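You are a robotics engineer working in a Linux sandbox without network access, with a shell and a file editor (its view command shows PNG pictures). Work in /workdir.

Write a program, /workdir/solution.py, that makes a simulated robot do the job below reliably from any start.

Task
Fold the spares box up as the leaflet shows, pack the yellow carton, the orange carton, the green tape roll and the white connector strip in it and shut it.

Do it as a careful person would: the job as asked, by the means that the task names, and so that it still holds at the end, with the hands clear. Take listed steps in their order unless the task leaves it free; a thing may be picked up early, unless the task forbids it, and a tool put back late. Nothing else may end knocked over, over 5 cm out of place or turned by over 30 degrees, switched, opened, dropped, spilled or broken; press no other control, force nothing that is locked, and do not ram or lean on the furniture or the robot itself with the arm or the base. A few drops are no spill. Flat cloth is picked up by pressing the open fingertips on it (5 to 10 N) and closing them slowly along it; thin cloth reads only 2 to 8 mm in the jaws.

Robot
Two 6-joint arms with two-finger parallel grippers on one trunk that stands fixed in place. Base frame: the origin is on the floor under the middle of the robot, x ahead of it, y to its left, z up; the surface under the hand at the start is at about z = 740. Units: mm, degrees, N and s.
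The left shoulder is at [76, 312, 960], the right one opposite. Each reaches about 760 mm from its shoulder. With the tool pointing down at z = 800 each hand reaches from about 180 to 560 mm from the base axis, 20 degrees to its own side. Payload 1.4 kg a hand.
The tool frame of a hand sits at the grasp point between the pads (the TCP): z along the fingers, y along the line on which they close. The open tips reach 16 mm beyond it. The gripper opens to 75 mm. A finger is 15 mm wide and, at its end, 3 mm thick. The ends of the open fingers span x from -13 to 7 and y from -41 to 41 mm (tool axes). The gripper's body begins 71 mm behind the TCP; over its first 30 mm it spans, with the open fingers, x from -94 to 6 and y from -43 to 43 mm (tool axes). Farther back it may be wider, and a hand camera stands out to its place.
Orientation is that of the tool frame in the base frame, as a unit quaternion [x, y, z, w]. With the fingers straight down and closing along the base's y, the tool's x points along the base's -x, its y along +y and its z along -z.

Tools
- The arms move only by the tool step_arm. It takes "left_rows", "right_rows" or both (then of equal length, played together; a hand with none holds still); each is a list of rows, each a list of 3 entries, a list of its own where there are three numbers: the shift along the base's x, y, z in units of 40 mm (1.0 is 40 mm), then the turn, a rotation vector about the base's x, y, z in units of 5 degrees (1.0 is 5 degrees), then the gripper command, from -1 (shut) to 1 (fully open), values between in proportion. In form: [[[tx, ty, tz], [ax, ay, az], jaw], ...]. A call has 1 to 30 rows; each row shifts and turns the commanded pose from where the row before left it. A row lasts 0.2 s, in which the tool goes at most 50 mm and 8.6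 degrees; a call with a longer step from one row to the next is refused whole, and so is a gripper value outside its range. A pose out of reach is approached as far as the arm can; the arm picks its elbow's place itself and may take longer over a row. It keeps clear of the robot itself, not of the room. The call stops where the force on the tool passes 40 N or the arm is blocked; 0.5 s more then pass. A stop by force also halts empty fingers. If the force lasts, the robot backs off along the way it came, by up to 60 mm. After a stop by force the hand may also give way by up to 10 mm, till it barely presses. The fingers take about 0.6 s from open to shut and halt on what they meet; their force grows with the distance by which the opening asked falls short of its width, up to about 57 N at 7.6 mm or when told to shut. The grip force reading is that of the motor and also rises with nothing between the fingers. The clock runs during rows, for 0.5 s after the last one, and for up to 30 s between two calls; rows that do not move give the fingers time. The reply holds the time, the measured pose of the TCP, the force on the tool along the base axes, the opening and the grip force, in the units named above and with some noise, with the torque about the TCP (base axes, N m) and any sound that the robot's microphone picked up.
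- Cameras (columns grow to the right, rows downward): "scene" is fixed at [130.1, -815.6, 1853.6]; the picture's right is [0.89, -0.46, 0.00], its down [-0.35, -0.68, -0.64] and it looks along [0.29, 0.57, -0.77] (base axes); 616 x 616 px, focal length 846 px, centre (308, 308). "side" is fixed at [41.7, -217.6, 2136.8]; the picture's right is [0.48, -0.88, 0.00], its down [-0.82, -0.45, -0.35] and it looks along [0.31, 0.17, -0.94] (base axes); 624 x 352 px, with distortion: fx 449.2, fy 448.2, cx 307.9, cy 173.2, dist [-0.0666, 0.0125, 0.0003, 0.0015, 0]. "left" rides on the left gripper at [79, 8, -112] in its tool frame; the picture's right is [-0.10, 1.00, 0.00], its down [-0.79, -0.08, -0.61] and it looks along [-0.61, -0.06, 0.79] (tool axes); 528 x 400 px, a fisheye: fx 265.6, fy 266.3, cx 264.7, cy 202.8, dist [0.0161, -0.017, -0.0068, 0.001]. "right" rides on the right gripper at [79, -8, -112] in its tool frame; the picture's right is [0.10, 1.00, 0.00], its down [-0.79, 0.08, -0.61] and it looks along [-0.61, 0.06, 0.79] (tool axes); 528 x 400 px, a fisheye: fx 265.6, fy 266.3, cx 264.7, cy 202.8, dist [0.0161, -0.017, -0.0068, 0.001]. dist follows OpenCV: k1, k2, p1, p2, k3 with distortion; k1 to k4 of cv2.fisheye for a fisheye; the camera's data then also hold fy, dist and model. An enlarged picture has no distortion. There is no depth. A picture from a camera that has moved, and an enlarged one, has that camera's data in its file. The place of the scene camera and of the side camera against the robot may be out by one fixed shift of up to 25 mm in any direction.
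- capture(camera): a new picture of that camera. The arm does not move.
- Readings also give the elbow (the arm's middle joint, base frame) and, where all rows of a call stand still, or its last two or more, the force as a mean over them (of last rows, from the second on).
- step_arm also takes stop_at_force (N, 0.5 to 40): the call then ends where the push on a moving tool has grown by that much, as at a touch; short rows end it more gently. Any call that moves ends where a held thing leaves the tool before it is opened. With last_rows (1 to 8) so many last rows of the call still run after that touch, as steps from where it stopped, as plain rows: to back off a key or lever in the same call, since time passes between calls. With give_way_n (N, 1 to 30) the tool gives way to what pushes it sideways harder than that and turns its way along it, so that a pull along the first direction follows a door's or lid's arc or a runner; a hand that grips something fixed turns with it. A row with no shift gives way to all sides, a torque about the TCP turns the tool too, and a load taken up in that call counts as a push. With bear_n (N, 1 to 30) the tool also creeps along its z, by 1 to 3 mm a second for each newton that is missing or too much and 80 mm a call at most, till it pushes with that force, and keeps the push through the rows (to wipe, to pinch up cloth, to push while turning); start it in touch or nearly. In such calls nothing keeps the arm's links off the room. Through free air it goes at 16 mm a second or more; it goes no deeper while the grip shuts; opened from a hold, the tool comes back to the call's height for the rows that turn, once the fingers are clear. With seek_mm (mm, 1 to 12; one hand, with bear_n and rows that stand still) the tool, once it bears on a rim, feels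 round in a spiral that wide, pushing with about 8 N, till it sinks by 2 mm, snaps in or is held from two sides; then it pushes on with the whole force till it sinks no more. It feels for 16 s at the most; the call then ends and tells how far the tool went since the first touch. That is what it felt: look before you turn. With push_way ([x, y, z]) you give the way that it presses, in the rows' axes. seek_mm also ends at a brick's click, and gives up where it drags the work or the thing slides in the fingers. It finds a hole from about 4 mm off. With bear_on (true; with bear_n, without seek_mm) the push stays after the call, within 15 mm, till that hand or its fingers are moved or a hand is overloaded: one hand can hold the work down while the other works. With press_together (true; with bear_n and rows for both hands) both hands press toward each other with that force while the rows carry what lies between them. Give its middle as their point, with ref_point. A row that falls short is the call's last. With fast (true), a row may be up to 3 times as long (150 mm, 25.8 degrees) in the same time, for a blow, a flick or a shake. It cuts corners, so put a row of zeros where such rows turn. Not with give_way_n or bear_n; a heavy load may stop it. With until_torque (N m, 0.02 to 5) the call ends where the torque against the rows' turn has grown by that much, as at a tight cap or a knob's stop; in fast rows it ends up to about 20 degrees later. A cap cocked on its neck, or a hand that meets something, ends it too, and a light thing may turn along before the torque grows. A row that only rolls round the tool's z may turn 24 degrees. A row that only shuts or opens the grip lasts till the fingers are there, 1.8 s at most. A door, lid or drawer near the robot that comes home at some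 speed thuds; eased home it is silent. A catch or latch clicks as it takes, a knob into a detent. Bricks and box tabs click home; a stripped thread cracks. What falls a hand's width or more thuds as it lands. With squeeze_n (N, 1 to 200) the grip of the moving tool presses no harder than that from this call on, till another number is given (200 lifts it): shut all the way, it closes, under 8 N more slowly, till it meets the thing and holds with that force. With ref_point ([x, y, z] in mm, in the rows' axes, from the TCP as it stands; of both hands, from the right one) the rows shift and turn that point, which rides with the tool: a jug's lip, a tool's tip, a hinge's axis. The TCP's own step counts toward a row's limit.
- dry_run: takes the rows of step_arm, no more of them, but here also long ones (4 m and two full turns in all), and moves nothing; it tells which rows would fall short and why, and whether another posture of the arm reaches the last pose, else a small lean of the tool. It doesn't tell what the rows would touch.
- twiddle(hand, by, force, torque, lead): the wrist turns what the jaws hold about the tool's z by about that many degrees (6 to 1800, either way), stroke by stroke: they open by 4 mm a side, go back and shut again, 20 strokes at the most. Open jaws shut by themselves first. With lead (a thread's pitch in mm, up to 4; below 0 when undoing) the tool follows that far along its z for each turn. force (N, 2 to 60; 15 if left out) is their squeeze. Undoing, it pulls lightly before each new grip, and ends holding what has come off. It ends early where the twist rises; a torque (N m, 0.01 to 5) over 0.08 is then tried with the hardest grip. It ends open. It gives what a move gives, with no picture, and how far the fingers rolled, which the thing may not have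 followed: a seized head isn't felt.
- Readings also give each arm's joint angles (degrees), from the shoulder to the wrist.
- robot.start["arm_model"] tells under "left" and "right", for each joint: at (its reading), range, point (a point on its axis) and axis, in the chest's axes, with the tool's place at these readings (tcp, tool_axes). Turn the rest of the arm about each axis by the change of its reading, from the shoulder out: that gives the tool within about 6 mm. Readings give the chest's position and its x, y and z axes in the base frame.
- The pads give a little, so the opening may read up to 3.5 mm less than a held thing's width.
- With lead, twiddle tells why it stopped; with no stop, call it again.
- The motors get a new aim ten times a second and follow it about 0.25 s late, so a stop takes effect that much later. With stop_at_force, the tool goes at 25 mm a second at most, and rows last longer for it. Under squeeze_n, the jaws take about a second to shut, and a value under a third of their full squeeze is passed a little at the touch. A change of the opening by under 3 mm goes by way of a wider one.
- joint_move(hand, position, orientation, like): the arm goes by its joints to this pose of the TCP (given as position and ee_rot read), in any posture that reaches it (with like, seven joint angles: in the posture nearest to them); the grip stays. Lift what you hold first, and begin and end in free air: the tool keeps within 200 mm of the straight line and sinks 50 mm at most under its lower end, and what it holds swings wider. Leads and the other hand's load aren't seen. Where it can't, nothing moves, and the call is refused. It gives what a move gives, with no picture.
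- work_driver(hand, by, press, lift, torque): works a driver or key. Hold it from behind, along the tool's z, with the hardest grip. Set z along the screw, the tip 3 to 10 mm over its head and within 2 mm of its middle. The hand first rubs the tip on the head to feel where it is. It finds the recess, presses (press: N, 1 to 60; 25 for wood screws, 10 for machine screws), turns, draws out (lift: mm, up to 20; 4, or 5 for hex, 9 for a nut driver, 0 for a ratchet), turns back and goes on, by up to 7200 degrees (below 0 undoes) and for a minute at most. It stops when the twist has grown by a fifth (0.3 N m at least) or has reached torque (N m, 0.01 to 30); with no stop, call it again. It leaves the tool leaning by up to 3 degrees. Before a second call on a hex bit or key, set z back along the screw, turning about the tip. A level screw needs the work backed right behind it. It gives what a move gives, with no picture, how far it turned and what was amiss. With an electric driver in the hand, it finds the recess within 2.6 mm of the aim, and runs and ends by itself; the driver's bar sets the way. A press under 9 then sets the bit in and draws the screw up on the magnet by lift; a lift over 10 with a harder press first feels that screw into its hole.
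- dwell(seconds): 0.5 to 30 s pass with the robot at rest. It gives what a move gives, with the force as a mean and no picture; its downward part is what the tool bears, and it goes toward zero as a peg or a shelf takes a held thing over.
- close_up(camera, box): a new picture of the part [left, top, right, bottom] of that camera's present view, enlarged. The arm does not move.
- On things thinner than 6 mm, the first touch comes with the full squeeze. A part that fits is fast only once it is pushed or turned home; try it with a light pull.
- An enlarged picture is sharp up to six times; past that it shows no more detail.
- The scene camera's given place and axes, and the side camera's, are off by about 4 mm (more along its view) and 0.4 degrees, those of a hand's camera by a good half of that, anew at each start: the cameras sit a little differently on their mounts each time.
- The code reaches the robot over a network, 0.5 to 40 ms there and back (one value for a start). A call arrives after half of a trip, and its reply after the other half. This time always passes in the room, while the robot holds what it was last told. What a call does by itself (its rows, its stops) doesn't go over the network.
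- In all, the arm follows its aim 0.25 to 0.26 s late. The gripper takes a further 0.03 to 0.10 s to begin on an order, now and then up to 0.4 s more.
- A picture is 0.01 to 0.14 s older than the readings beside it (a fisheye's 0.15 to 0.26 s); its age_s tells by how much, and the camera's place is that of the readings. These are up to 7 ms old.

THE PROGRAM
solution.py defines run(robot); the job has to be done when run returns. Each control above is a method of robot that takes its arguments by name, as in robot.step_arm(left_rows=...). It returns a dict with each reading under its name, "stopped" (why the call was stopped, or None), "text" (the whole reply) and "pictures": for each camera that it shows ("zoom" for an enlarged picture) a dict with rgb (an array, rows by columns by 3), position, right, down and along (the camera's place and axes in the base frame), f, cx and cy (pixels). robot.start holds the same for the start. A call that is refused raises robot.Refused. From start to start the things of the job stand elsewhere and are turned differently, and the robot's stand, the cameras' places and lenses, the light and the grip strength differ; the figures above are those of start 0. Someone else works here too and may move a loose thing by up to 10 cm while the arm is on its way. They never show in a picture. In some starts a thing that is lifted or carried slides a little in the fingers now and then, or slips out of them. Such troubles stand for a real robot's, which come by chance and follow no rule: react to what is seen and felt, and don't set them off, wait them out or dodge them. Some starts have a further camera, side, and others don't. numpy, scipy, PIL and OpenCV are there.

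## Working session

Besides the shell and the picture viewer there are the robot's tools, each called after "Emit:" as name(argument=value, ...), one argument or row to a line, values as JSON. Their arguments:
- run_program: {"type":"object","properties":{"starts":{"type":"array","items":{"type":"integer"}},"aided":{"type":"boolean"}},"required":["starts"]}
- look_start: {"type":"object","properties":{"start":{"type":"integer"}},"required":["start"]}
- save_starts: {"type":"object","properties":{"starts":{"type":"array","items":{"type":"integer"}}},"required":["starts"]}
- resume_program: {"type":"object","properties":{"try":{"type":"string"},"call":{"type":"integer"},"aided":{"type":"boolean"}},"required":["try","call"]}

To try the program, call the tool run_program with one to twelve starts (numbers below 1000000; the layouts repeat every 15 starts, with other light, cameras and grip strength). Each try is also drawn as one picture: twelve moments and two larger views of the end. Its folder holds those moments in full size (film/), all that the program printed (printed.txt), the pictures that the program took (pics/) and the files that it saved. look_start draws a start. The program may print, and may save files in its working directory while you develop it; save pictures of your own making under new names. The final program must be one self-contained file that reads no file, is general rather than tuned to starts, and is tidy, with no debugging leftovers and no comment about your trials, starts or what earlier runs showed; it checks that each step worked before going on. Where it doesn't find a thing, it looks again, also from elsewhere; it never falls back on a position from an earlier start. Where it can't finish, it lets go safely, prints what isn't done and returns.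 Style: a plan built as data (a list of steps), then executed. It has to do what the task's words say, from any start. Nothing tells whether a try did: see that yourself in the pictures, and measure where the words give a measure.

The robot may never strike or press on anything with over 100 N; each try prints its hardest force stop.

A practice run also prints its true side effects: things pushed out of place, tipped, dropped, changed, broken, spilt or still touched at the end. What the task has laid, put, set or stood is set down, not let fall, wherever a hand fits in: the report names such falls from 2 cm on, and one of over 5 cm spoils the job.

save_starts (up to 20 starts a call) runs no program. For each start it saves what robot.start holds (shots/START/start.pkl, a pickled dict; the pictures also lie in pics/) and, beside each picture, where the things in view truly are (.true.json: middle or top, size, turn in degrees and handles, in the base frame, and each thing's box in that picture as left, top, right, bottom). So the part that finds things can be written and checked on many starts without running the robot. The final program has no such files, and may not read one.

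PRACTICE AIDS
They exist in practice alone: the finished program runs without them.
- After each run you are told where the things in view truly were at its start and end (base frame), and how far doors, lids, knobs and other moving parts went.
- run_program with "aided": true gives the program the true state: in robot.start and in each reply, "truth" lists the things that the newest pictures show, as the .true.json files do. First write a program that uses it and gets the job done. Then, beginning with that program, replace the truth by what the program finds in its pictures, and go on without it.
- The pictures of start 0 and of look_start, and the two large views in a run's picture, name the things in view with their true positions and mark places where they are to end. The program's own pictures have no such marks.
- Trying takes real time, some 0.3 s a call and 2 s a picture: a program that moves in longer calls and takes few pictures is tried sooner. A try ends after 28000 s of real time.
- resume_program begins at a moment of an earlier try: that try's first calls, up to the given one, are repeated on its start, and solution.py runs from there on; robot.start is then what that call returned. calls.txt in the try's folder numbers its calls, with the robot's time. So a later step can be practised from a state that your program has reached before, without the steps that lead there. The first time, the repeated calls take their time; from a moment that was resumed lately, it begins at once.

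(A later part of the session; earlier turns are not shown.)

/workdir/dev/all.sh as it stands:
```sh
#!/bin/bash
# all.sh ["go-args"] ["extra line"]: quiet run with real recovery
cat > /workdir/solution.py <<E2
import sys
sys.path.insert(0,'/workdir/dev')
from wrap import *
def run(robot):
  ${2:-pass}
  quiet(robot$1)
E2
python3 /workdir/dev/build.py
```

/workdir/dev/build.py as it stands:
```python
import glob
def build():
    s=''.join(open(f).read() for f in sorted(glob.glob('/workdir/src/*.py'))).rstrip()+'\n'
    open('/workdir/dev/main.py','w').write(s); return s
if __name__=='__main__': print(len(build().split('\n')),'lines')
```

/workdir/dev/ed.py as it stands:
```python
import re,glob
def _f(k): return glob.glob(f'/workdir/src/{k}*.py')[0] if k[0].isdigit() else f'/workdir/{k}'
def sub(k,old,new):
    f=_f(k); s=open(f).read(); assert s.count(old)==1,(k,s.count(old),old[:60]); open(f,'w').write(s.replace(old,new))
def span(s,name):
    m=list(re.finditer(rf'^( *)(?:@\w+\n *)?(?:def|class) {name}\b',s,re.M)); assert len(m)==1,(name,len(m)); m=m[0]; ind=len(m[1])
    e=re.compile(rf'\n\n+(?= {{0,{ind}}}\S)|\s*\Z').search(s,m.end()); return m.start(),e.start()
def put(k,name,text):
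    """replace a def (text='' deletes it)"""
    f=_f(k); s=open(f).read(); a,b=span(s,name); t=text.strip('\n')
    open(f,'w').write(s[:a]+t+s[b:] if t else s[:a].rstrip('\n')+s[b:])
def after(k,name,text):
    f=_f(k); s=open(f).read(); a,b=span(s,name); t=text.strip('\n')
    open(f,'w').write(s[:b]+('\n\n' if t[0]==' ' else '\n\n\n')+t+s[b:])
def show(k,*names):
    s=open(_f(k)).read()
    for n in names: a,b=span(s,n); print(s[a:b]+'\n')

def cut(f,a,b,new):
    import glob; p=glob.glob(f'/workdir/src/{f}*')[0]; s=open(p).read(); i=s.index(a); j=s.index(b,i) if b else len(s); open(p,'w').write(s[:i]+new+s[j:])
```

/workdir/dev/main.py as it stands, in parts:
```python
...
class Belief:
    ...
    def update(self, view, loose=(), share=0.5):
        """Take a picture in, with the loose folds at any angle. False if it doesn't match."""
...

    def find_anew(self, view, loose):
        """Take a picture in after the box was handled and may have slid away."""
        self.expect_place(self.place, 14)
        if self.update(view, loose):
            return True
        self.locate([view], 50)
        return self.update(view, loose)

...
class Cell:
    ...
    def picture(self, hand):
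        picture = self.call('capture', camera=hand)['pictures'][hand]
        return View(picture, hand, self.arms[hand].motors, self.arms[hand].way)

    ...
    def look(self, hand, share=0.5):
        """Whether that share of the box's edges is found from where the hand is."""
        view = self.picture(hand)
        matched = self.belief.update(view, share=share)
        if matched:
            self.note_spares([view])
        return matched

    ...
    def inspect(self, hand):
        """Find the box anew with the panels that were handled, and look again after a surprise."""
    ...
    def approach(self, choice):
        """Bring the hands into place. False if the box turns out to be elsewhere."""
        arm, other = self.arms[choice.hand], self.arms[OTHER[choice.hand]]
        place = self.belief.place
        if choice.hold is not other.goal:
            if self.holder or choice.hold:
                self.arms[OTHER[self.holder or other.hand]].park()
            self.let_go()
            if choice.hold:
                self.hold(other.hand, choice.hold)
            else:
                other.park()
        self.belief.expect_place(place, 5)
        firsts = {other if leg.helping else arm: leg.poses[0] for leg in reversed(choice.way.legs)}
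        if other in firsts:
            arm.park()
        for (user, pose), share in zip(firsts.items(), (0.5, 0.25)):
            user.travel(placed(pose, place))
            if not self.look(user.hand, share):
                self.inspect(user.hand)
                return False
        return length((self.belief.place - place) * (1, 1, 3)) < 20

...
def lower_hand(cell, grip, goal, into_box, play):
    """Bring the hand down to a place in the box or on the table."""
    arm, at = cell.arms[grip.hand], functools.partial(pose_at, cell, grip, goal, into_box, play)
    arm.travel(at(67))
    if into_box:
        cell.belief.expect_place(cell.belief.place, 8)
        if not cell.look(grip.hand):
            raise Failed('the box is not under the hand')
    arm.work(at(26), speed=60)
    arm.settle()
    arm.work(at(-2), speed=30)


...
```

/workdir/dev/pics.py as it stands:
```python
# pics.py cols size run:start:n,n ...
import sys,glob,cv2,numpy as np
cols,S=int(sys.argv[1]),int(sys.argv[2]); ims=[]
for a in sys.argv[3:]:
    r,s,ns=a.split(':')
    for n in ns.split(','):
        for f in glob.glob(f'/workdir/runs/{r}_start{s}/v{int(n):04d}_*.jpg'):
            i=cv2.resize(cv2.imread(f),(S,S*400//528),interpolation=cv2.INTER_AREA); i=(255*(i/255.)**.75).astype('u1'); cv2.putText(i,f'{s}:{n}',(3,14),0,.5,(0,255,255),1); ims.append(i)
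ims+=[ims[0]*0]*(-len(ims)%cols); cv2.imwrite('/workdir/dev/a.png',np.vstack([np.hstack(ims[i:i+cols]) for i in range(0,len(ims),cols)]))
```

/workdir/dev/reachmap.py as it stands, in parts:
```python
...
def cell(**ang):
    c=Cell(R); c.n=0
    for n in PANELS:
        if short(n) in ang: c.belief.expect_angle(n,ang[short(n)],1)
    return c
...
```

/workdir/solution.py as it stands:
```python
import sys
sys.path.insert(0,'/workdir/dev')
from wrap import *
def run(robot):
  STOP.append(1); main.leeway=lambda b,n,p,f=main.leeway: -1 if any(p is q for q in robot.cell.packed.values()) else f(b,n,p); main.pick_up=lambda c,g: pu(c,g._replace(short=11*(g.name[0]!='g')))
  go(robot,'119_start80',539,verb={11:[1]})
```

View /workdir/dev/a.png

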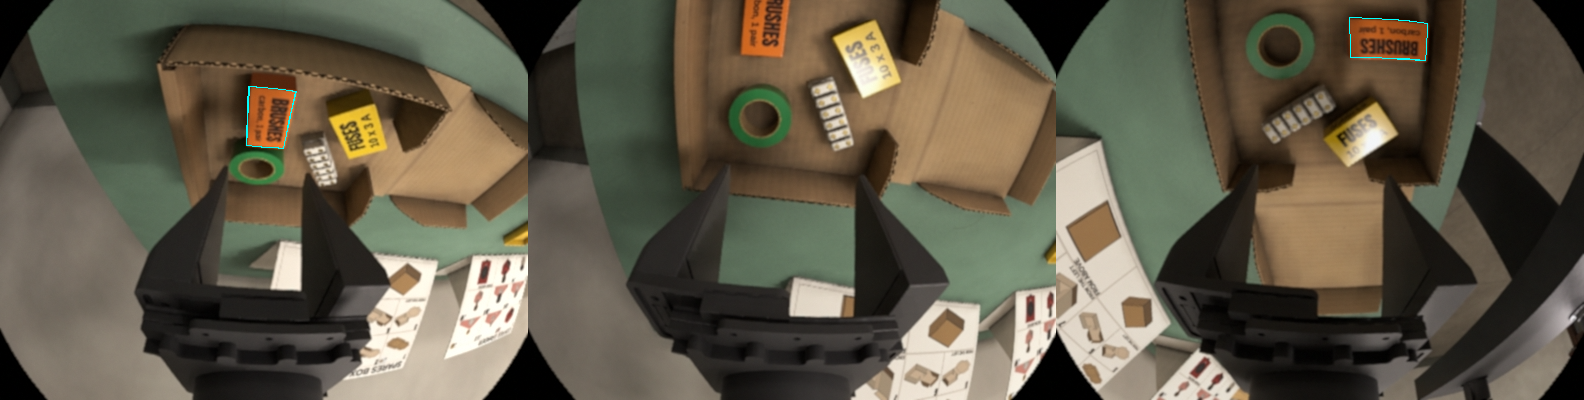

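```bash
cd /workdir/dev && python3 - <<'EOF'
from ed import *
sub('75',"if not cell.look(grip.hand):","if not cell.belief.update(cell.picture(grip.hand)):")
show('40','find_anew','shows')
EOF
python3 pics.py 3 400 122:80:873,875,878,880,885,914; grep -A12 'FAILED at 866' ../runs/122_start80/printed.txt | cut -c1-200
```

```text
    def find_anew(self, view, loose):
        """Take a picture in after the box was handled and may have slid away."""
        self.expect_place(self.place, 14)
        if self.update(view, loose):
            return True
        self.locate([view], 50)
        return self.update(view, loose)

    def shows(self, view, names):
        found, due = self.support(view) @ CARRIED
        return all(found[NUMBER[name]] >= max(5, 0.45 * due[NUMBER[name]]) for name in names)

FAILED at 866 the right hand was stopped on its way
   NOFIT 873 [ 0.5 98.1]
   NOFIT 873 [  1.  177.4]
   NOFIT 875 [ 67.5 166.4]
875 seen 392,-270,-2 /390,-258,-1 t0 bw=12/? l=84/54 lf=82/84 [213.8 289.3]
[l bw m27]    NOFIT 880 [11.5 79.3]
   NOFIT 883 [ 26.5 109.9]
   NOFIT 883 [ 18.  171.5]
   NOFIT 885 [ 82.8 213. ]
   NOFIT 885 [ 50.5 209.6]
   NOFIT 888 [  1.  101.2]
   NOFIT 888 [ 15.  112.4]
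   NOFIT 890 [ 12.  176.6]
```

View /workdir/dev/a.png

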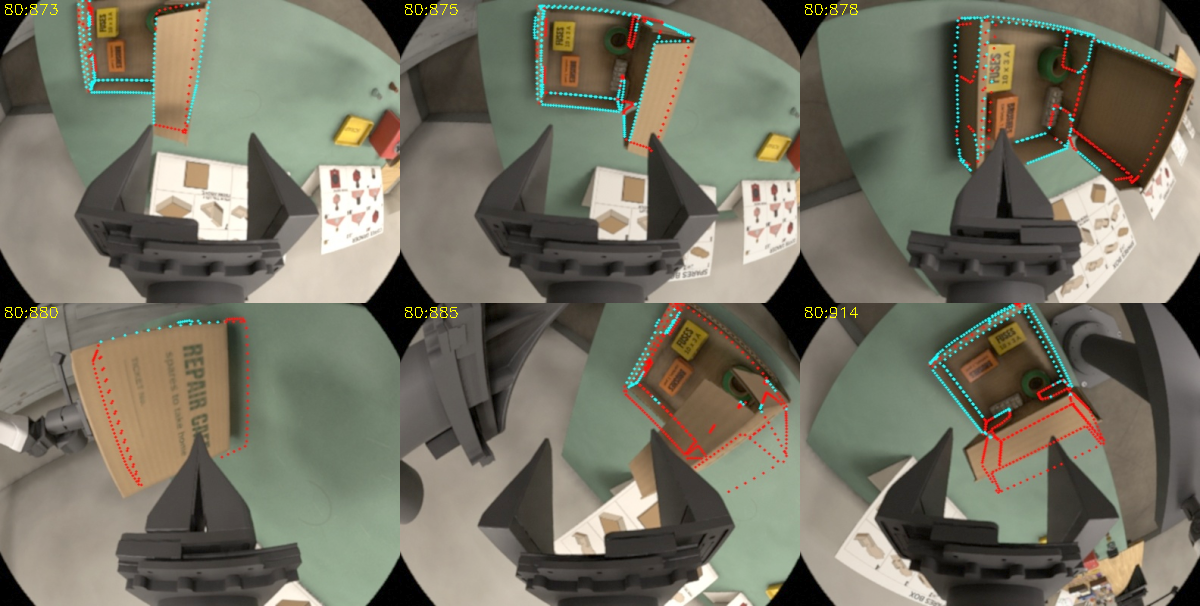

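```bash
cd /workdir/dev && python3 - <<'EOF'
from ed import *
sub('60',"""            if not self.look(user.hand, share):
                self.inspect(user.hand)
""","""            if not self.look(user.hand, share):
                self.in_work = tuple(choice.way.folds)
                self.inspect(user.hand)
""")
EOF
./all.sh; cp -r ../src /tmp/src_bak10; df -h /workdir | tail -1
```

```text
2184 lines
/dev/vda        252G   11G   71G  14% /
```

Emit:
run_program(
  starts=[211,212,213,214,216,217,218,219,221,222,223,224],
  aided=true,
)

```text
start 211: the program ran to its end; ended at 1652 s after 707 calls; force stops 2, the hardest at 40 N; side effects: none; picture: runs/125_start211/film.png
truly, at the start (base frame, mm): spares box middle [448.0, -332.0, 741.0], turned 18.0 degrees; yellow carton middle [675.0, 52.0, 749.0], turned -114.0 degrees; spares box inside top [448.0, -330.0, 743.0], turned 18.0 degrees; orange carton middle [428.0, 148.0, 749.0], turned -177.0 degrees; green tape roll middle [299.0, 195.0, 749.0], turned 113.0 degrees; white connector strip middle [532.0, -15.0, 748.0], turned 72.0 degrees; coffee grinder middle [445.0, 415.0, 808.0], turned -90.0 degrees; ring burr middle [305.0, 490.0, 752.0], turned -90.0 degrees; spares box left back ear middle [311.0, -265.0, 741.0], turned to 0.0 degrees (shut 90.0, open 0.0); brass thumb nut middle [305.0, 415.0, 747.0], turned -90.0 degrees; spares box left lid wing middle [289.0, -163.0, 741.0], turned to 0.0 degrees (shut 90.0, open 0.0); spares box back wall middle [416.0, -231.0, 741.0], turned to -0.0 degrees (shut 90.0, open 0.0); hopper lid middle [420.0, 575.0, 754.0], turned -90.0 degrees; spares box lid middle [385.0, -135.0, 741.0], turned to 0.0 degrees (shut 90.0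, open 0.0); spares box left side middle [343.0, -366.0, 741.0], turned to 0.0 degrees (shut 90.0, open 0.0); rusty burr middle [305.0, 325.0, 755.0], turned -90.0 degrees
truly, at the end (base frame, mm): spares box middle [334.0, -172.0, 741.0], turned 0.0 degrees; yellow carton middle [305.0, -137.0, 752.0], turned 89.0 degrees; spares box inside top [334.0, -171.0, 743.0], turned 0.0 degrees; orange carton middle [321.0, -200.0, 752.0], turned 0.0 degrees; green tape roll middle [371.0, -138.0, 752.0], turned 113.0 degrees; white connector strip middle [381.0, -194.0, 751.0], turned 90.0 degrees; spares box wall top middle [334.0, -251.0, 789.0], turned to 93.8 degrees (shut 90.0, open 0.0); spares box left front ear middle [277.0, -251.0, 766.0], turned to 89.6 degrees (shut 90.0, open 0.0); rusty burr middle [305.0, 325.0, 755.0], turned -90.0 degrees; spares box front wall middle [334.0, -254.0, 766.0], turned to 89.4 degrees (shut 90.0, open 0.0); spares box inner wall middle [334.0, -247.0, 765.0], turned to 85.3 degrees (shut 90.0, open 0.0); spares box lid flap middle [334.0, -243.0, 763.0], turned to 84.8 degrees (shut 90.0, open 0.0); brass thumb nut middle [305.0, 415.0, 747.0], turned -90.0 degrees; spares box right front ear middle [391.0, -251.0, 765.0], turned to 89.6 degrees (shut 90.0, open 0.0); new burr middle [350.0, 255.0, 755.0], turned -90.0 degrees; coffee grinder middle [445.0, 415.0, 808.0], turned -90.0 degrees
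truly, parts that move: spares box left back ear turns from 90 (shut) to 0 (open) degrees: 0 at the start, -11.6 to 151 on the way, 89.4 at the end; spares box left lid wing turns from 90 (shut) to 0 (open) degrees: 0 at the start, 0 to 170.2 on the way, 100.6 at the end; spares box back wall turns from 90 (shut) to 0 (open) degrees: -0 at the start, -2.5 to 90.7 on the way, 87.6 at the end; spares box lid turns from 90 (shut) to 0 (open) degrees: 0 at the start, -0.2 to 94.9 on the way, 94.9 at the end; spares box left side turns from 90 (shut) to 0 (open) degrees: 0 at the start, 0 to 141.6 on the way, 89.7 at the end; spares box left front ear turns from 90 (shut) to 0 (open) degrees: -0 at the start, -11.3 to 140.2 on the way, 89.6 at the end; spares box front wall turns from 90 (shut) to 0 (open) degrees: -0 at the start, -0.6 to 90.6 on the way, 89.4 at the end; spares box lid flap turns from 90 (shut) to 0 (open) degrees: 0 at the start, 0 to 115 on the way, 84.8 at the end
['CK 707 step 12']

start 212: the program ran to its end; ended at 1797 s after 682 calls; force stops 1, the hardest at 40 N; side effects: none; picture: runs/125_start212/film.png
truly, at the start (base frame, mm): spares box middle [483.0, -224.0, 741.0], turned -3.0 degrees; yellow carton middle [523.0, 201.0, 749.0], turned 176.0 degrees; spares box inside top [483.0, -223.0, 743.0], turned -3.0 degrees; orange carton middle [554.0, 128.0, 749.0], turned 44.0 degrees; green tape roll middle [410.0, 133.0, 749.0], turned 123.0 degrees; white connector strip middle [742.0, 197.0, 748.0], turned 1.0 degrees; spares box left side middle [372.0, -219.0, 741.0], turned to 0.0 degrees (shut 90.0, open 0.0); spares box left back ear middle [377.0, -114.0, 741.0], turned to 0.0 degrees (shut 90.0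, open 0.0); spares box back wall middle [488.0, -119.0, 741.0], turned to -0.0 degrees (shut 90.0, open 0.0); spares box left front ear middle [368.0, -326.0, 741.0], turned to -0.0 degrees (shut 90.0, open 0.0); brass thumb nut middle [355.0, 465.0, 747.0], turned -90.0 degrees; ring burr middle [355.0, 540.0, 752.0], turned -90.0 degrees; spares box left lid wing middle [392.0, -10.0, 741.0], turned to 0.0 degrees (shut 90.0, open 0.0); rusty burr middle [355.0, 375.0, 755.0], turned -90.0 degrees; spares box front wall middle [478.0, -330.0, 741.0], turned to -0.0 degrees (shut 90.0, open 0.0); spares box lid middle [492.0, -18.0, 741.0], turned to 0.0 degrees (shut 90.0, open 0.0)
truly, at the end (base frame, mm): spares box middle [491.0, -237.0, 741.0], turned 32.0 degrees; yellow carton middle [491.0, -175.0, 752.0], turned 32.0 degrees; spares box inside top [490.0, -236.0, 743.0], turned 32.0 degrees; orange carton middle [479.0, -282.0, 752.0], turned -148.0 degrees; green tape roll middle [534.0, -240.0, 752.0], turned 31.0 degrees; white connector strip middle [742.0, 197.0, 748.0], turned 1.0 degrees; rusty burr middle [355.0, 375.0, 755.0], turned -90.0 degrees; spares box left side middle [417.0, -283.0, 766.0], turned to 89.2 degrees (shut 90.0, open 0.0); new burr middle [400.0, 305.0, 755.0], turned -90.0 degrees; brass thumb nut middle [355.0, 465.0, 747.0], turned -90.0 degrees; spares box left back ear middle [399.0, -202.0, 766.0], turned to 89.9 degrees (shut 90.0, open 0.0); spares box left front ear middle [483.0, -334.0, 766.0], turned to 89.6 degrees (shut 90.0, open 0.0); spares box wall top middle [532.0, -304.0, 790.0], turned to 90.1 degrees (shut 90.0, open 0.0); ring burr middle [355.0, 540.0, 752.0], turned -90.0 degrees; coffee grinder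 middle [495.0, 465.0, 808.0], turned -90.0 degrees; spares box inner wall middle [530.0, -301.0, 766.0], turned to 89.1 degrees (shut 90.0, open 0.0)
truly, parts that move: spares box left side turns from 90 (shut) to 0 (open) degrees: 0 at the start, 0 to 137.8 on the way, 89.2 at the end; spares box left back ear turns from 90 (shut) to 0 (open) degrees: 0 at the start, -4.7 to 152.6 on the way, 89.9 at the end; spares box back wall turns from 90 (shut) to 0 (open) degrees: -0 at the start, -2.7 to 6.9 on the way, 0 at the end; spares box left front ear turns from 90 (shut) to 0 (open) degrees: -0 at the start, -4.5 to 140.1 on the way, 89.6 at the end; spares box left lid wing turns from 90 (shut) to 0 (open) degrees: 0 at the start, 0 to 162.9 on the way, 97.2 at the end; spares box front wall turns from 90 (shut) to 0 (open) degrees: -0 at the start, -0.7 to 90.9 on the way, 89.4 at the end; spares box lid turns from 90 (shut) to 0 (open) degrees: 0 at the start, -0.2 to 2.8 on the way, -0.1 at the end; spares box wall top turns from 90 (shut) to 0 (open) degrees: -0 at the start, -2.2 to 90.5 on the way, 90.1 at the end
['CK 535 step 8']
FAILED at 651 no hand can take the white connector strip
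FAILED at 657 no hand can take the white connector strip
FAILED at 664 no hand can take the white connector strip
FAILED at 671 no hand can take the white connector strip
FAILED at 678 no hand can take the white connector strip
UNDONE 9 no hand can take the white connector strip

start 213: the program ran to its end; ended at 1578 s after 612 calls; force stops 0; side effects: none; picture: runs/125_start213/film.png
truly, at the start (base frame, mm): spares box middle [499.0, -97.0, 741.0], turned 148.0 degrees; yellow carton middle [413.0, 240.0, 749.0], turned 50.0 degrees; spares box inside top [499.0, -98.0, 743.0], turned 148.0 degrees; orange carton middle [531.0, 209.0, 749.0], turned 5.0 degrees; green tape roll middle [404.0, 168.0, 749.0], turned -93.0 degrees; white connector strip middle [597.0, 140.0, 748.0], turned 124.0 degrees; spares box right back ear middle [350.0, -128.0, 741.0], turned to 0.0 degrees (shut 90.0, open 0.0); spares box right lid wing middle [304.0, -222.0, 741.0], turned to 0.0 degrees (shut 90.0, open 0.0); spares box right side middle [405.0, -39.0, 741.0], turned to 0.0 degrees (shut 90.0, open 0.0); spares box back wall middle [444.0, -187.0, 741.0], turned to -0.0 degrees (shut 90.0, open 0.0); spares box lid middle [391.0, -272.0, 741.0], turned to 0.0 degrees (shut 90.0, open 0.0); new burr middle [400.0, 405.0, 755.0], turned -90.0 degrees; spares box right front ear middle [462.0, 53.0, 741.0], turned to -0.0 degrees (shut 90.0, open 0.0); spares box lid flap middle [341.0, -354.0, 741.0], turned to 0.0 degrees (shut 90.0, open 0.0); spares box left back ear middle [538.0, -244.0, 741.0], turned to 0.0 degrees (shut 90.0, open 0.0); spares box front wall middle [555.0, -7.0, 741.0], turned to -0.0 degrees (shut 90.0, open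 0.0)
truly, at the end (base frame, mm): spares box middle [435.0, -2.0, 741.0], turned -178.0 degrees; yellow carton middle [395.0, 23.0, 752.0], turned -89.0 degrees; spares box inside top [436.0, -4.0, 743.0], turned -178.0 degrees; orange carton middle [460.0, 34.0, 752.0], turned 2.0 degrees; green tape roll middle [403.0, -45.0, 752.0], turned -51.0 degrees; white connector strip middle [597.0, 140.0, 748.0], turned 124.0 degrees; new burr middle [400.0, 405.0, 755.0], turned -90.0 degrees; spares box right lid wing middle [359.0, -214.0, 760.0], turned to 88.2 degrees (shut 90.0, open 0.0); spares box lid flap middle [444.0, -294.0, 759.0], turned to 60.9 degrees (shut 90.0, open 0.0); rusty burr middle [355.0, 475.0, 755.0], turned -90.0 degrees; spares box lid middle [441.0, -209.0, 742.0], turned to -0.0 degrees (shut 90.0, open 0.0); brass thumb nut middle [355.0, 565.0, 747.0], turned -90.0 degrees; spares box left lid wing middle [522.0, -209.0, 760.0], turned to 93.9 degrees (shut 90.0, open 0.0); scrap tray middle [540.0, 400.0, 751.0], turned -90.0 degrees; spares box right back ear middle [378.0, -83.0, 766.0], turned to 89.3 degrees (shut 90.0, open 0.0); spares box wall top middle [433.0, 76.0, 789.0], turned to 94.3 degrees (shut 90.0, open 0.0)
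truly, parts that move: spares box right back ear turns from 90 (shut) to 0 (open) degrees: 0 at the start, -10.1 to 151.9 on the way, 89.3 at the end; spares box right lid wing turns from 90 (shut) to 0 (open) degrees: 0 at the start, 0 to 147.6 on the way, 88.2 at the end; spares box right side turns from 90 (shut) to 0 (open) degrees: 0 at the start, 0 to 140.9 on the way, 89.7 at the end; spares box back wall turns from 90 (shut) to 0 (open) degrees: -0 at the start, -3 to 5.7 on the way, 0 at the end; spares box lid turns from 90 (shut) to 0 (open) degrees: 0 at the start, -0.3 to 2.5 on the way, -0 at the end; spares box right front ear turns from 90 (shut) to 0 (open) degrees: -0 at the start, -9.8 to 140.6 on the way, 89.6 at the end; spares box lid flap turns from 90 (shut) to 0 (open) degrees: 0 at the start, 0 to 104.1 on the way, 60.9 at the end; spares box left back ear turns from 90 (shut) to 0 (open) degrees: 0 at the start, -28.8 to 152.3 on the way, 89.5 at the end
['CK 518 step 8']
FAILED at 580 no hand can take the white connector strip
FAILED at 587 no hand can take the white connector strip
FAILED at 594 no hand can take the white connector strip
FAILED at 601 no hand can take the white connector strip
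FAILED at 608 no hand can take the white connector strip
UNDONE 9 no hand can take the white connector strip

start 214: the program ran to its end; ended at 2162 s after 943 calls; force stops 0; side effects: cg cone was pushed out of place; picture: runs/125_start214/film.png
truly, at the start (base frame, mm): spares box middle [515.0, -170.0, 741.0], turned 167.0 degrees; yellow carton middle [491.0, 222.0, 749.0], turned 39.0 degrees; spares box inside top [515.0, -172.0, 743.0], turned 167.0 degrees; orange carton middle [463.0, 66.0, 749.0], turned -63.0 degrees; green tape roll middle [603.0, 177.0, 749.0], turned 12.0 degrees; white connector strip middle [623.0, 52.0, 748.0], turned 62.0 degrees; spares box right side middle [408.0, -145.0, 741.0], turned to 0.0 degrees (shut 90.0, open 0.0); spares box right back ear middle [384.0, -247.0, 741.0], turned to 0.0 degrees (shut 90.0, open 0.0); spares box right front ear middle [433.0, -40.0, 741.0], turned to -0.0 degrees (shut 90.0, open 0.0); spares box back wall middle [491.0, -273.0, 741.0], turned to -0.0 degrees (shut 90.0, open 0.0); rusty burr middle [405.0, 425.0, 755.0], turned -90.0 degrees; spares box right lid wing middle [369.0, -351.0, 741.0], turned to 0.0 degrees (shut 90.0, open 0.0); brass thumb nut middle [405.0, 515.0, 747.0], turned -90.0 degrees; spares box front wall middle [540.0, -67.0, 741.0], turned to -0.0 degrees (shut 90.0, open 0.0); ring burr middle [405.0, 590.0, 752.0], turned -90.0 degrees; spares box wall top middle [546.0, -41.0, 741.0], turned to -0.0 degrees (shut 90.0, open 0.0)
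truly, at the end (base frame, mm): spares box middle [410.0, 318.0, 741.0], turned -176.0 degrees; yellow carton middle [369.0, 341.0, 752.0], turned -89.0 degrees; spares box inside top [410.0, 317.0, 743.0], turned -176.0 degrees; orange carton middle [443.0, 360.0, 752.0], turned -177.0 degrees; green tape roll middle [452.0, 289.0, 752.0], turned 2.0 degrees; white connector strip middle [378.0, 252.0, 751.0], turned -6.0 degrees; spares box right side middle [320.0, 313.0, 765.0], turned to 81.1 degrees (shut 90.0, open 0.0); spares box right front ear middle [342.0, 399.0, 770.0], turned to 77.1 degrees (shut 90.0, open 0.0); spares box right back ear middle [351.0, 231.0, 769.0], turned to 78.7 degrees (shut 90.0, open 0.0); spares box inner wall middle [402.0, 436.0, 783.0], turned to 67.1 degrees (shut 90.0, open 0.0); spares box wall top middle [402.0, 447.0, 760.0], turned to 37.4 degrees (shut 90.0, open 0.0); spares box front wall middle [403.0, 423.0, 749.0], turned to 19.2 degrees (shut 90.0, open 0.0); spares box left front ear middle [467.0, 412.0, 769.0], turned to 67.6 degrees (shut 90.0, open 0.0); rusty burr middle [404.0, 462.0, 755.0], turned -87.0 degrees; spares box back wall middle [416.0, 215.0, 750.0], turned to 21.5 degrees (shut 90.0, open 0.0); spares box right lid wing middle [342.0, 120.0, 806.0], turned to 95.0 degrees (shut 90.0, open 0.0)
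truly, parts that move: spares box right side turns from 90 (shut) to 0 (open) degrees: 0 at the start, 0 to 141.6 on the way, 81.1 at the end; spares box right back ear turns from 90 (shut) to 0 (open) degrees: 0 at the start, -11.6 to 152.3 on the way, 78.7 at the end; spares box right front ear turns from 90 (shut) to 0 (open) degrees: -0 at the start, -11.4 to 140.1 on the way, 77.1 at the end; spares box back wall turns from 90 (shut) to 0 (open) degrees: -0 at the start, -1 to 55.1 on the way, 21.5 at the end; spares box right lid wing turns from 90 (shut) to 0 (open) degrees: 0 at the start, 0 to 159.4 on the way, 95 at the end; spares box front wall turns from 90 (shut) to 0 (open) degrees: -0 at the start, -1 to 90.6 on the way, 19.2 at the end; spares box wall top turns from 90 (shut) to 0 (open) degrees: -0 at the start, -3.6 to 70 on the way, 37.4 at the end; spares box lid turns from 90 (shut) to 0 (open) degrees: 0 at the start, -0.3 to 15 on the way, 4.3 at the end
['CK 692 step 10']
FAILED at 736 the box does not stand as it should
FAILED at 782 the box does not stand as it should
FAILED at 835 the box does not stand as it should
FAILED at 887 the box does not stand as it should
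FAILED at 939 the box does not stand as it should
UNDONE 11 the box does not stand as it should

start 216: the program ran to its end; ended at 1984 s after 863 calls; force stops 1, the hardest at 40 N; side effects: none; picture: runs/125_start216/film.png
truly, at the start (base frame, mm): spares box middle [521.0, -153.0, 741.0], turned 33.0 degrees; yellow carton middle [566.0, 127.0, 749.0], turned -19.0 degrees; spares box inside top [520.0, -151.0, 743.0], turned 33.0 degrees; orange carton middle [399.0, 267.0, 749.0], turned -93.0 degrees; green tape roll middle [502.0, 213.0, 749.0], turned 167.0 degrees; white connector strip middle [630.0, 299.0, 748.0], turned -80.0 degrees; spares box left lid wing middle [322.0, -32.0, 741.0], turned to 0.0 degrees (shut 90.0, open 0.0); spares box left back ear middle [371.0, -125.0, 741.0], turned to 0.0 degrees (shut 90.0, open 0.0); spares box lid middle [408.0, 20.0, 741.0], turned to -0.0 degrees (shut 90.0, open 0.0); spares box back wall middle [463.0, -64.0, 741.0], turned to -0.0 degrees (shut 90.0, open 0.0); spares box left side middle [428.0, -213.0, 741.0], turned to 0.0 degrees (shut 90.0, open 0.0); rusty burr middle [405.0, 525.0, 755.0], turned -90.0 degrees; spares box lid flap middle [355.0, 100.0, 741.0], turned to 0.0 degrees (shut 90.0, open 0.0); new burr middle [450.0, 455.0, 755.0], turned -90.0 degrees; brass thumb nut middle [405.0, 615.0, 747.0], turned -90.0 degrees; spares box right lid wing middle [490.0, 78.0, 741.0], turned to 0.0 degrees (shut 90.0, open 0.0)
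truly, at the end (base frame, mm): spares box middle [456.0, -94.0, 741.0], turned 5.0 degrees; yellow carton middle [498.0, -116.0, 752.0], turned 93.0 degrees; spares box inside top [456.0, -92.0, 743.0], turned 5.0 degrees; orange carton middle [410.0, -64.0, 752.0], turned -86.0 degrees; green tape roll middle [460.0, -57.0, 752.0], turned -168.0 degrees; white connector strip middle [432.0, -139.0, 751.0], turned -175.0 degrees; new burr middle [450.0, 455.0, 755.0], turned -90.0 degrees; spares box left front ear middle [405.0, -177.0, 766.0], turned to 89.6 degrees (shut 90.0, open 0.0); rusty burr middle [405.0, 525.0, 755.0], turned -90.0 degrees; spares box wall top middle [463.0, -172.0, 790.0], turned to 87.1 degrees (shut 90.0, open 0.0); spares box front wall middle [463.0, -175.0, 766.0], turned to 89.4 degrees (shut 90.0, open 0.0); spares box inner wall middle [462.0, -168.0, 766.0], turned to 92.0 degrees (shut 90.0, open 0.0); spares box lid flap middle [462.0, -164.0, 768.0], turned to 86.2 degrees (shut 90.0, open 0.0); spares box left side middle [370.0, -101.0, 766.0], turned to 89.4 degrees (shut 90.0, open 0.0); spares box left lid wing middle [375.0, -96.0, 770.0], turned to 92.1 degrees (shut 90.0, open 0.0); spares box right front ear middle [520.0, -167.0, 766.0], turned to 89.6 degrees (shut 90.0, open 0.0)
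truly, parts that move: spares box left lid wing turns from 90 (shut) to 0 (open) degrees: 0 at the start, 0 to 156.1 on the way, 92.1 at the end; spares box left back ear turns from 90 (shut) to 0 (open) degrees: 0 at the start, -13.7 to 153 on the way, 89.4 at the end; spares box lid turns from 90 (shut) to 0 (open) degrees: -0 at the start, -0.8 to 93.5 on the way, 93.5 at the end; spares box back wall turns from 90 (shut) to 0 (open) degrees: -0 at the start, -1.1 to 90.6 on the way, 87.4 at the end; spares box left side turns from 90 (shut) to 0 (open) degrees: 0 at the start, 0 to 142.6 on the way, 89.4 at the end; spares box lid flap turns from 90 (shut) to 0 (open) degrees: 0 at the start, 0 to 120 on the way, 86.2 at the end; spares box right lid wing turns from 90 (shut) to 0 (open) degrees: 0 at the start, 0 to 153.2 on the way, 89.2 at the end; spares box right back ear turns from 90 (shut) to 0 (open) degrees: 0 at the start, -7.1 to 152 on the way, 89.4 at the end
['CK 863 step 12']

start 217: the program ran to its end; ended at 1724 s after 735 calls; force stops 1, the hardest at 40 N; side effects: none; picture: runs/125_start217/film.png
truly, at the start (base frame, mm): spares box middle [487.0, -249.0, 741.0], turned -20.0 degrees; yellow carton middle [537.0, 178.0, 749.0], turned 167.0 degrees; spares box inside top [488.0, -248.0, 743.0], turned -20.0 degrees; orange carton middle [496.0, 292.0, 749.0], turned -88.0 degrees; green tape roll middle [340.0, 126.0, 749.0], turned 28.0 degrees; white connector strip middle [610.0, 119.0, 748.0], turned 164.0 degrees; spares box left side middle [384.0, -211.0, 741.0], turned to 0.0 degrees (shut 90.0, open 0.0); spares box left back ear middle [420.0, -112.0, 741.0], turned to 0.0 degrees (shut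 90.0, open 0.0); ring burr middle [405.0, 590.0, 752.0], turned -90.0 degrees; brass thumb nut middle [405.0, 515.0, 747.0], turned -90.0 degrees; rusty burr middle [405.0, 425.0, 755.0], turned -90.0 degrees; spares box left front ear middle [346.0, -312.0, 741.0], turned to -0.0 degrees (shut 90.0, open 0.0); spares box back wall middle [524.0, -150.0, 741.0], turned to -0.0 degrees (shut 90.0, open 0.0); spares box left lid wing middle [466.0, -18.0, 741.0], turned to 0.0 degrees (shut 90.0, open 0.0); coffee grinder middle [545.0, 515.0, 808.0], turned -90.0 degrees; spares box front wall middle [451.0, -349.0, 741.0], turned to -0.0 degrees (shut 90.0, open 0.0)
truly, at the end (base frame, mm): spares box middle [417.0, -133.0, 741.0], turned -1.0 degrees; yellow carton middle [374.0, -167.0, 752.0], turned 0.0 degrees; spares box inside top [417.0, -131.0, 743.0], turned -1.0 degrees; orange carton middle [444.0, -80.0, 752.0], turned 179.0 degrees; green tape roll middle [448.0, -161.0, 752.0], turned 56.0 degrees; white connector strip middle [362.0, -104.0, 751.0], turned 88.0 degrees; spares box left front ear middle [358.0, -210.0, 766.0], turned to 89.6 degrees (shut 90.0, open 0.0); spares box wall top middle [416.0, -211.0, 789.0], turned to 93.4 degrees (shut 90.0, open 0.0); rusty burr middle [405.0, 425.0, 755.0], turned -90.0 degrees; spares box front wall middle [416.0, -215.0, 766.0], turned to 89.4 degrees (shut 90.0, open 0.0); spares box inner wall middle [416.0, -208.0, 765.0], turned to 85.7 degrees (shut 90.0, open 0.0); new burr middle [450.0, 355.0, 755.0], turned -90.0 degrees; spares box lid flap middle [416.0, -203.0, 763.0], turned to 84.8 degrees (shut 90.0, open 0.0); spares box left side middle [330.0, -132.0, 766.0], turned to 89.7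 degrees (shut 90.0, open 0.0); spares box left lid wing middle [335.0, -127.0, 768.0], turned to 91.7 degrees (shut 90.0, open 0.0); spares box right front ear middle [473.0, -212.0, 766.0], turned to 89.6 degrees (shut 90.0, open 0.0)
truly, parts that move: spares box left side turns from 90 (shut) to 0 (open) degrees: 0 at the start, 0 to 138.8 on the way, 89.7 at the end; spares box left back ear turns from 90 (shut) to 0 (open) degrees: 0 at the start, -6.3 to 153 on the way, 89.4 at the end; spares box left front ear turns from 90 (shut) to 0 (open) degrees: -0 at the start, -6.2 to 141.8 on the way, 89.6 at the end; spares box back wall turns from 90 (shut) to 0 (open) degrees: -0 at the start, -5.1 to 90.9 on the way, 87.5 at the end; spares box left lid wing turns from 90 (shut) to 0 (open) degrees: 0 at the start, 0 to 156.7 on the way, 91.7 at the end; spares box front wall turns from 90 (shut) to 0 (open) degrees: -0 at the start, -0.3 to 90.6 on the way, 89.4 at the end; spares box lid turns from 90 (shut) to 0 (open) degrees: 0 at the start, -0.9 to 94.9 on the way, 94.9 at the end; spares box inner wall turns from 90 (shut) to 0 (open) degrees: 0 at the start, -1 to 111.3 on the way, 85.7 at the end
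['CK 735 step 12']

start 218: the program ran to its end; ended at 1881 s after 802 calls; force stops 1, the hardest at 40 N; side effects: none; picture: runs/125_start218/film.png
truly, at the start (base frame, mm): spares box middle [449.0, -314.0, 741.0], turned -15.0 degrees; yellow carton middle [283.0, 121.0, 749.0], turned -126.0 degrees; spares box inside top [449.0, -312.0, 743.0], turned -15.0 degrees; orange carton middle [642.0, 174.0, 749.0], turned -139.0 degrees; green tape roll middle [619.0, 99.0, 749.0], turned -11.0 degrees; white connector strip middle [515.0, 103.0, 748.0], turned 79.0 degrees; coffee grinder middle [445.0, 465.0, 808.0], turned -90.0 degrees; ring burr middle [305.0, 540.0, 752.0], turned -90.0 degrees; brass thumb nut middle [305.0, 465.0, 747.0], turned -90.0 degrees; rusty burr middle [305.0, 375.0, 755.0], turned -90.0 degrees; hopper lid middle [420.0, 625.0, 754.0], turned -90.0 degrees; spares box left back ear middle [369.0, -184.0, 741.0], turned to 0.0 degrees (shut 90.0, open 0.0); new burr middle [350.0, 305.0, 755.0], turned -90.0 degrees; spares box left side middle [341.0, -286.0, 741.0], turned to 0.0 degrees (shut 90.0, open 0.0); bean hopper middle [545.0, 615.0, 775.0], turned -90.0 degrees; spares box left lid wing middle [405.0, -86.0, 741.0], turned to 0.0 degrees (shut 90.0, open 0.0)
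truly, at the end (base frame, mm): spares box middle [341.0, -163.0, 741.0], turned 4.0 degrees; yellow carton middle [386.0, -189.0, 752.0], turned -85.0 degrees; spares box inside top [341.0, -162.0, 743.0], turned 4.0 degrees; orange carton middle [293.0, -121.0, 752.0], turned -86.0 degrees; green tape roll middle [371.0, -112.0, 752.0], turned 16.0 degrees; white connector strip middle [314.0, -206.0, 751.0], turned 3.0 degrees; spares box wall top middle [346.0, -242.0, 789.0], turned to 93.4 degrees (shut 90.0, open 0.0); rusty burr middle [305.0, 375.0, 755.0], turned -90.0 degrees; spares box left front ear middle [289.0, -245.0, 766.0], turned to 89.6 degrees (shut 90.0, open 0.0); new burr middle [350.0, 305.0, 755.0], turned -90.0 degrees; spares box front wall middle [347.0, -245.0, 766.0], turned to 89.4 degrees (shut 90.0, open 0.0); spares box inner wall middle [346.0, -238.0, 765.0], turned to 85.8 degrees (shut 90.0, open 0.0); spares box lid flap middle [346.0, -233.0, 763.0], turned to 84.8 degrees (shut 90.0, open 0.0); spares box right front ear middle [404.0, -238.0, 766.0], turned to 89.6 degrees (shut 90.0, open 0.0); brass thumb nut middle [305.0, 465.0, 747.0], turned -90.0 degrees; spares box lid middle [341.0, -156.0, 786.0], turned to 94.9 degrees (shut 90.0, open 0.0)
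truly, parts that move: spares box left back ear turns from 90 (shut) to 0 (open) degrees: 0 at the start, -6.9 to 153.1 on the way, 89.4 at the end; spares box left side turns from 90 (shut) to 0 (open) degrees: 0 at the start, -0.2 to 139.4 on the way, 89.7 at the end; spares box left lid wing turns from 90 (shut) to 0 (open) degrees: 0 at the start, 0 to 160 on the way, 94.4 at the end; spares box back wall turns from 90 (shut) to 0 (open) degrees: -0 at the start, -1.3 to 90.7 on the way, 87.5 at the end; spares box left front ear turns from 90 (shut) to 0 (open) degrees: -0 at the start, -6.7 to 140.3 on the way, 89.6 at the end; spares box front wall turns from 90 (shut) to 0 (open) degrees: -0 at the start, -0.3 to 90.6 on the way, 89.4 at the end; spares box wall top turns from 90 (shut) to 0 (open) degrees: -0 at the start, -0.5 to 93.9 on the way, 93.4 at the end; spares box inner wall turns from 90 (shut) to 0 (open) degrees: 0 at the start, -0.1 to 112.4 on the way, 85.8 at the end
['CK 802 step 12']

start 219: the program ran to its end; ended at 1690 s after 728 calls; force stops 2, the hardest at 40 N; side effects: none; picture: runs/125_start219/film.png
truly, at the start (base frame, mm): spares box middle [418.0, -276.0, 741.0], turned -22.0 degrees; yellow carton middle [521.0, 165.0, 749.0], turned -141.0 degrees; spares box inside top [418.0, -274.0, 743.0], turned -22.0 degrees; orange carton middle [353.0, 222.0, 749.0], turned -65.0 degrees; green tape roll middle [304.0, -20.0, 749.0], turned 19.0 degrees; white connector strip middle [407.0, 74.0, 748.0], turned -154.0 degrees; spares box left back ear middle [354.0, -137.0, 741.0], turned to 0.0 degrees (shut 90.0, open 0.0); spares box left side middle [315.0, -235.0, 741.0], turned to 0.0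 degrees (shut 90.0, open 0.0); spares box back wall middle [457.0, -177.0, 741.0], turned to -0.0 degrees (shut 90.0, open 0.0); spares box left lid wing middle [402.0, -44.0, 741.0], turned to 0.0 degrees (shut 90.0, open 0.0); spares box lid middle [494.0, -84.0, 741.0], turned to 0.0 degrees (shut 90.0, open 0.0); spares box left front ear middle [276.0, -335.0, 741.0], turned to -0.0 degrees (shut 90.0, open 0.0); spares box right back ear middle [559.0, -219.0, 741.0], turned to 0.0 degrees (shut 90.0, open 0.0); spares box front wall middle [379.0, -374.0, 741.0], turned to -0.0 degrees (shut 90.0, open 0.0); spares box lid flap middle [529.0, 5.0, 741.0], turned to 0.0 degrees (shut 90.0, open 0.0); new burr middle [350.0, 305.0, 755.0], turned -90.0 degrees
truly, at the end (base frame, mm): spares box middle [319.0, -187.0, 741.0], turned 3.0 degrees; yellow carton middle [339.0, -136.0, 752.0], turned -176.0 degrees; spares box inside top [319.0, -185.0, 743.0], turned 3.0 degrees; orange carton middle [361.0, -204.0, 752.0], turned -87.0 degrees; green tape roll middle [268.0, -143.0, 752.0], turned -174.0 degrees; spares box wall top middle [323.0, -265.0, 789.0], turned to 93.3 degrees (shut 90.0, open 0.0); spares box left front ear middle [266.0, -268.0, 766.0], turned to 89.6 degrees (shut 90.0, open 0.0); spares box front wall middle [323.0, -269.0, 766.0], turned to 89.4 degrees (shut 90.0, open 0.0); rusty burr middle [305.0, 375.0, 755.0], turned -90.0 degrees; spares box inner wall middle [323.0, -262.0, 765.0], turned to 85.9 degrees (shut 90.0, open 0.0); new burr middle [350.0, 305.0, 755.0], turned -90.0 degrees; spares box lid flap middle [323.0, -257.0, 764.0], turned to 85.1 degrees (shut 90.0, open 0.0); spares box lid middle [319.0, -180.0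, 787.0], turned to 94.6 degrees (shut 90.0, open 0.0); brass thumb nut middle [305.0, 465.0, 747.0], turned -90.0 degrees; spares box left side middle [232.0, -192.0, 766.0], turned to 89.6 degrees (shut 90.0, open 0.0); spares box left lid wing middle [237.0, -187.0, 768.0], turned to 91.5 degrees (shut 90.0, open 0.0)
truly, parts that move: spares box left back ear turns from 90 (shut) to 0 (open) degrees: 0 at the start, -0.1 to 153.7 on the way, 89.4 at the end; spares box left side turns from 90 (shut) to 0 (open) degrees: 0 at the start, 0 to 133.1 on the way, 89.6 at the end; spares box back wall turns from 90 (shut) to 0 (open) degrees: -0 at the start, -5.4 to 90.8 on the way, 87.5 at the end; spares box left lid wing turns from 90 (shut) to 0 (open) degrees: 0 at the start, 0 to 155.1 on the way, 91.5 at the end; spares box lid turns from 90 (shut) to 0 (open) degrees: 0 at the start, -1.2 to 94.6 on the way, 94.6 at the end; spares box left front ear turns from 90 (shut) to 0 (open) degrees: -0 at the start, -0.1 to 140 on the way, 89.6 at the end; spares box right back ear turns from 90 (shut) to 0 (open) degrees: 0 at the start, -13 to 139.1 on the way, 89.4 at the end; spares box front wall turns from 90 (shut) to 0 (open) degrees: -0 at the start, -0.3 to 90.5 on the way, 89.4 at the end
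['CK 728 step 12']

start 221: the program ran to its end; ended at 1662 s after 696 calls; force stops 0; side effects: none; picture: runs/125_start221/film.png
truly, at the start (base frame, mm): spares box middle [438.0, -382.0, 741.0], turned -20.0 degrees; yellow carton middle [374.0, 71.0, 749.0], turned -5.0 degrees; spares box inside top [438.0, -381.0, 743.0], turned -20.0 degrees; orange carton middle [445.0, -9.0, 749.0], turned 34.0 degrees; green tape roll middle [524.0, 92.0, 749.0], turned -65.0 degrees; white connector strip middle [615.0, 41.0, 748.0], turned -178.0 degrees; coffee grinder middle [445.0, 415.0, 808.0], turned -90.0 degrees; ring burr middle [305.0, 490.0, 752.0], turned -90.0 degrees; spares box left back ear middle [370.0, -246.0, 741.0], turned to 0.0 degrees (shut 90.0, open 0.0); brass thumb nut middle [305.0, 415.0, 747.0], turned -90.0 degrees; hopper lid middle [420.0, 575.0, 754.0], turned -90.0 degrees; spares box left lid wing middle [414.0, -151.0, 741.0], turned to 0.0 degrees (shut 90.0, open 0.0); spares box left side middle [334.0, -345.0, 741.0], turned to 0.0 degrees (shut 90.0, open 0.0); rusty burr middle [305.0, 325.0, 755.0], turned -90.0 degrees; spares box back wall middle [474.0, -283.0, 741.0], turned to -0.0 degrees (shut 90.0, open 0.0); bean hopper middle [545.0, 565.0, 775.0], turned -90.0 degrees
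truly, at the end (base frame, mm): spares box middle [364.0, -160.0, 741.0], turned 0.0 degrees; yellow carton middle [323.0, -119.0, 752.0], turned -91.0 degrees; spares box inside top [364.0, -158.0, 743.0], turned 0.0 degrees; orange carton middle [408.0, -189.0, 752.0], turned 89.0 degrees; green tape roll middle [398.0, -117.0, 752.0], turned -23.0 degrees; white connector strip middle [339.0, -187.0, 751.0], turned 1.0 degrees; spares box wall top middle [364.0, -239.0, 790.0], turned to 90.3 degrees (shut 90.0, open 0.0); rusty burr middle [305.0, 325.0, 755.0], turned -90.0 degrees; spares box left front ear middle [306.0, -239.0, 766.0], turned to 89.6 degrees (shut 90.0, open 0.0); brass thumb nut middle [305.0, 415.0, 747.0], turned -90.0 degrees; spares box front wall middle [364.0, -242.0, 766.0], turned to 89.4 degrees (shut 90.0, open 0.0); spares box inner wall middle [364.0, -235.0, 766.0], turned to 88.9 degrees (shut 90.0, open 0.0); spares box lid flap middle [364.0, -230.0, 764.0], turned to 84.9 degrees (shut 90.0, open 0.0); new burr middle [350.0, 255.0, 755.0], turned -90.0 degrees; coffee grinder middle [445.0, 415.0, 808.0], turned -90.0 degrees; spares box right front ear middle [421.0, -238.0, 765.0], turned to 89.6 degrees (shut 90.0, open 0.0)
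truly, parts that move: spares box left back ear turns from 90 (shut) to 0 (open) degrees: 0 at the start, -4.7 to 153.9 on the way, 89.4 at the end; spares box left lid wing turns from 90 (shut) to 0 (open) degrees: 0 at the start, 0 to 156.3 on the way, 92.2 at the end; spares box left side turns from 90 (shut) to 0 (open) degrees: 0 at the start, 0 to 137.7 on the way, 89.6 at the end; spares box back wall turns from 90 (shut) to 0 (open) degrees: -0 at the start, -1.9 to 90.9 on the way, 87.5 at the end; spares box lid turns from 90 (shut) to 0 (open) degrees: 0 at the start, -0.5 to 94.8 on the way, 94.8 at the end; spares box left front ear turns from 90 (shut) to 0 (open) degrees: -0 at the start, -4.5 to 140 on the way, 89.6 at the end; spares box front wall turns from 90 (shut) to 0 (open) degrees: -0 at the start, -0.2 to 90.6 on the way, 89.4 at the end; spares box wall top turns from 90 (shut) to 0 (open) degrees: -0 at the start, -0.7 to 92.8 on the way, 90.3 at the end
['CK 696 step 12']

start 222: the program ran to its end; ended at 1733 s after 759 calls; force stops 0; side effects: none; picture: runs/125_start222/film.png
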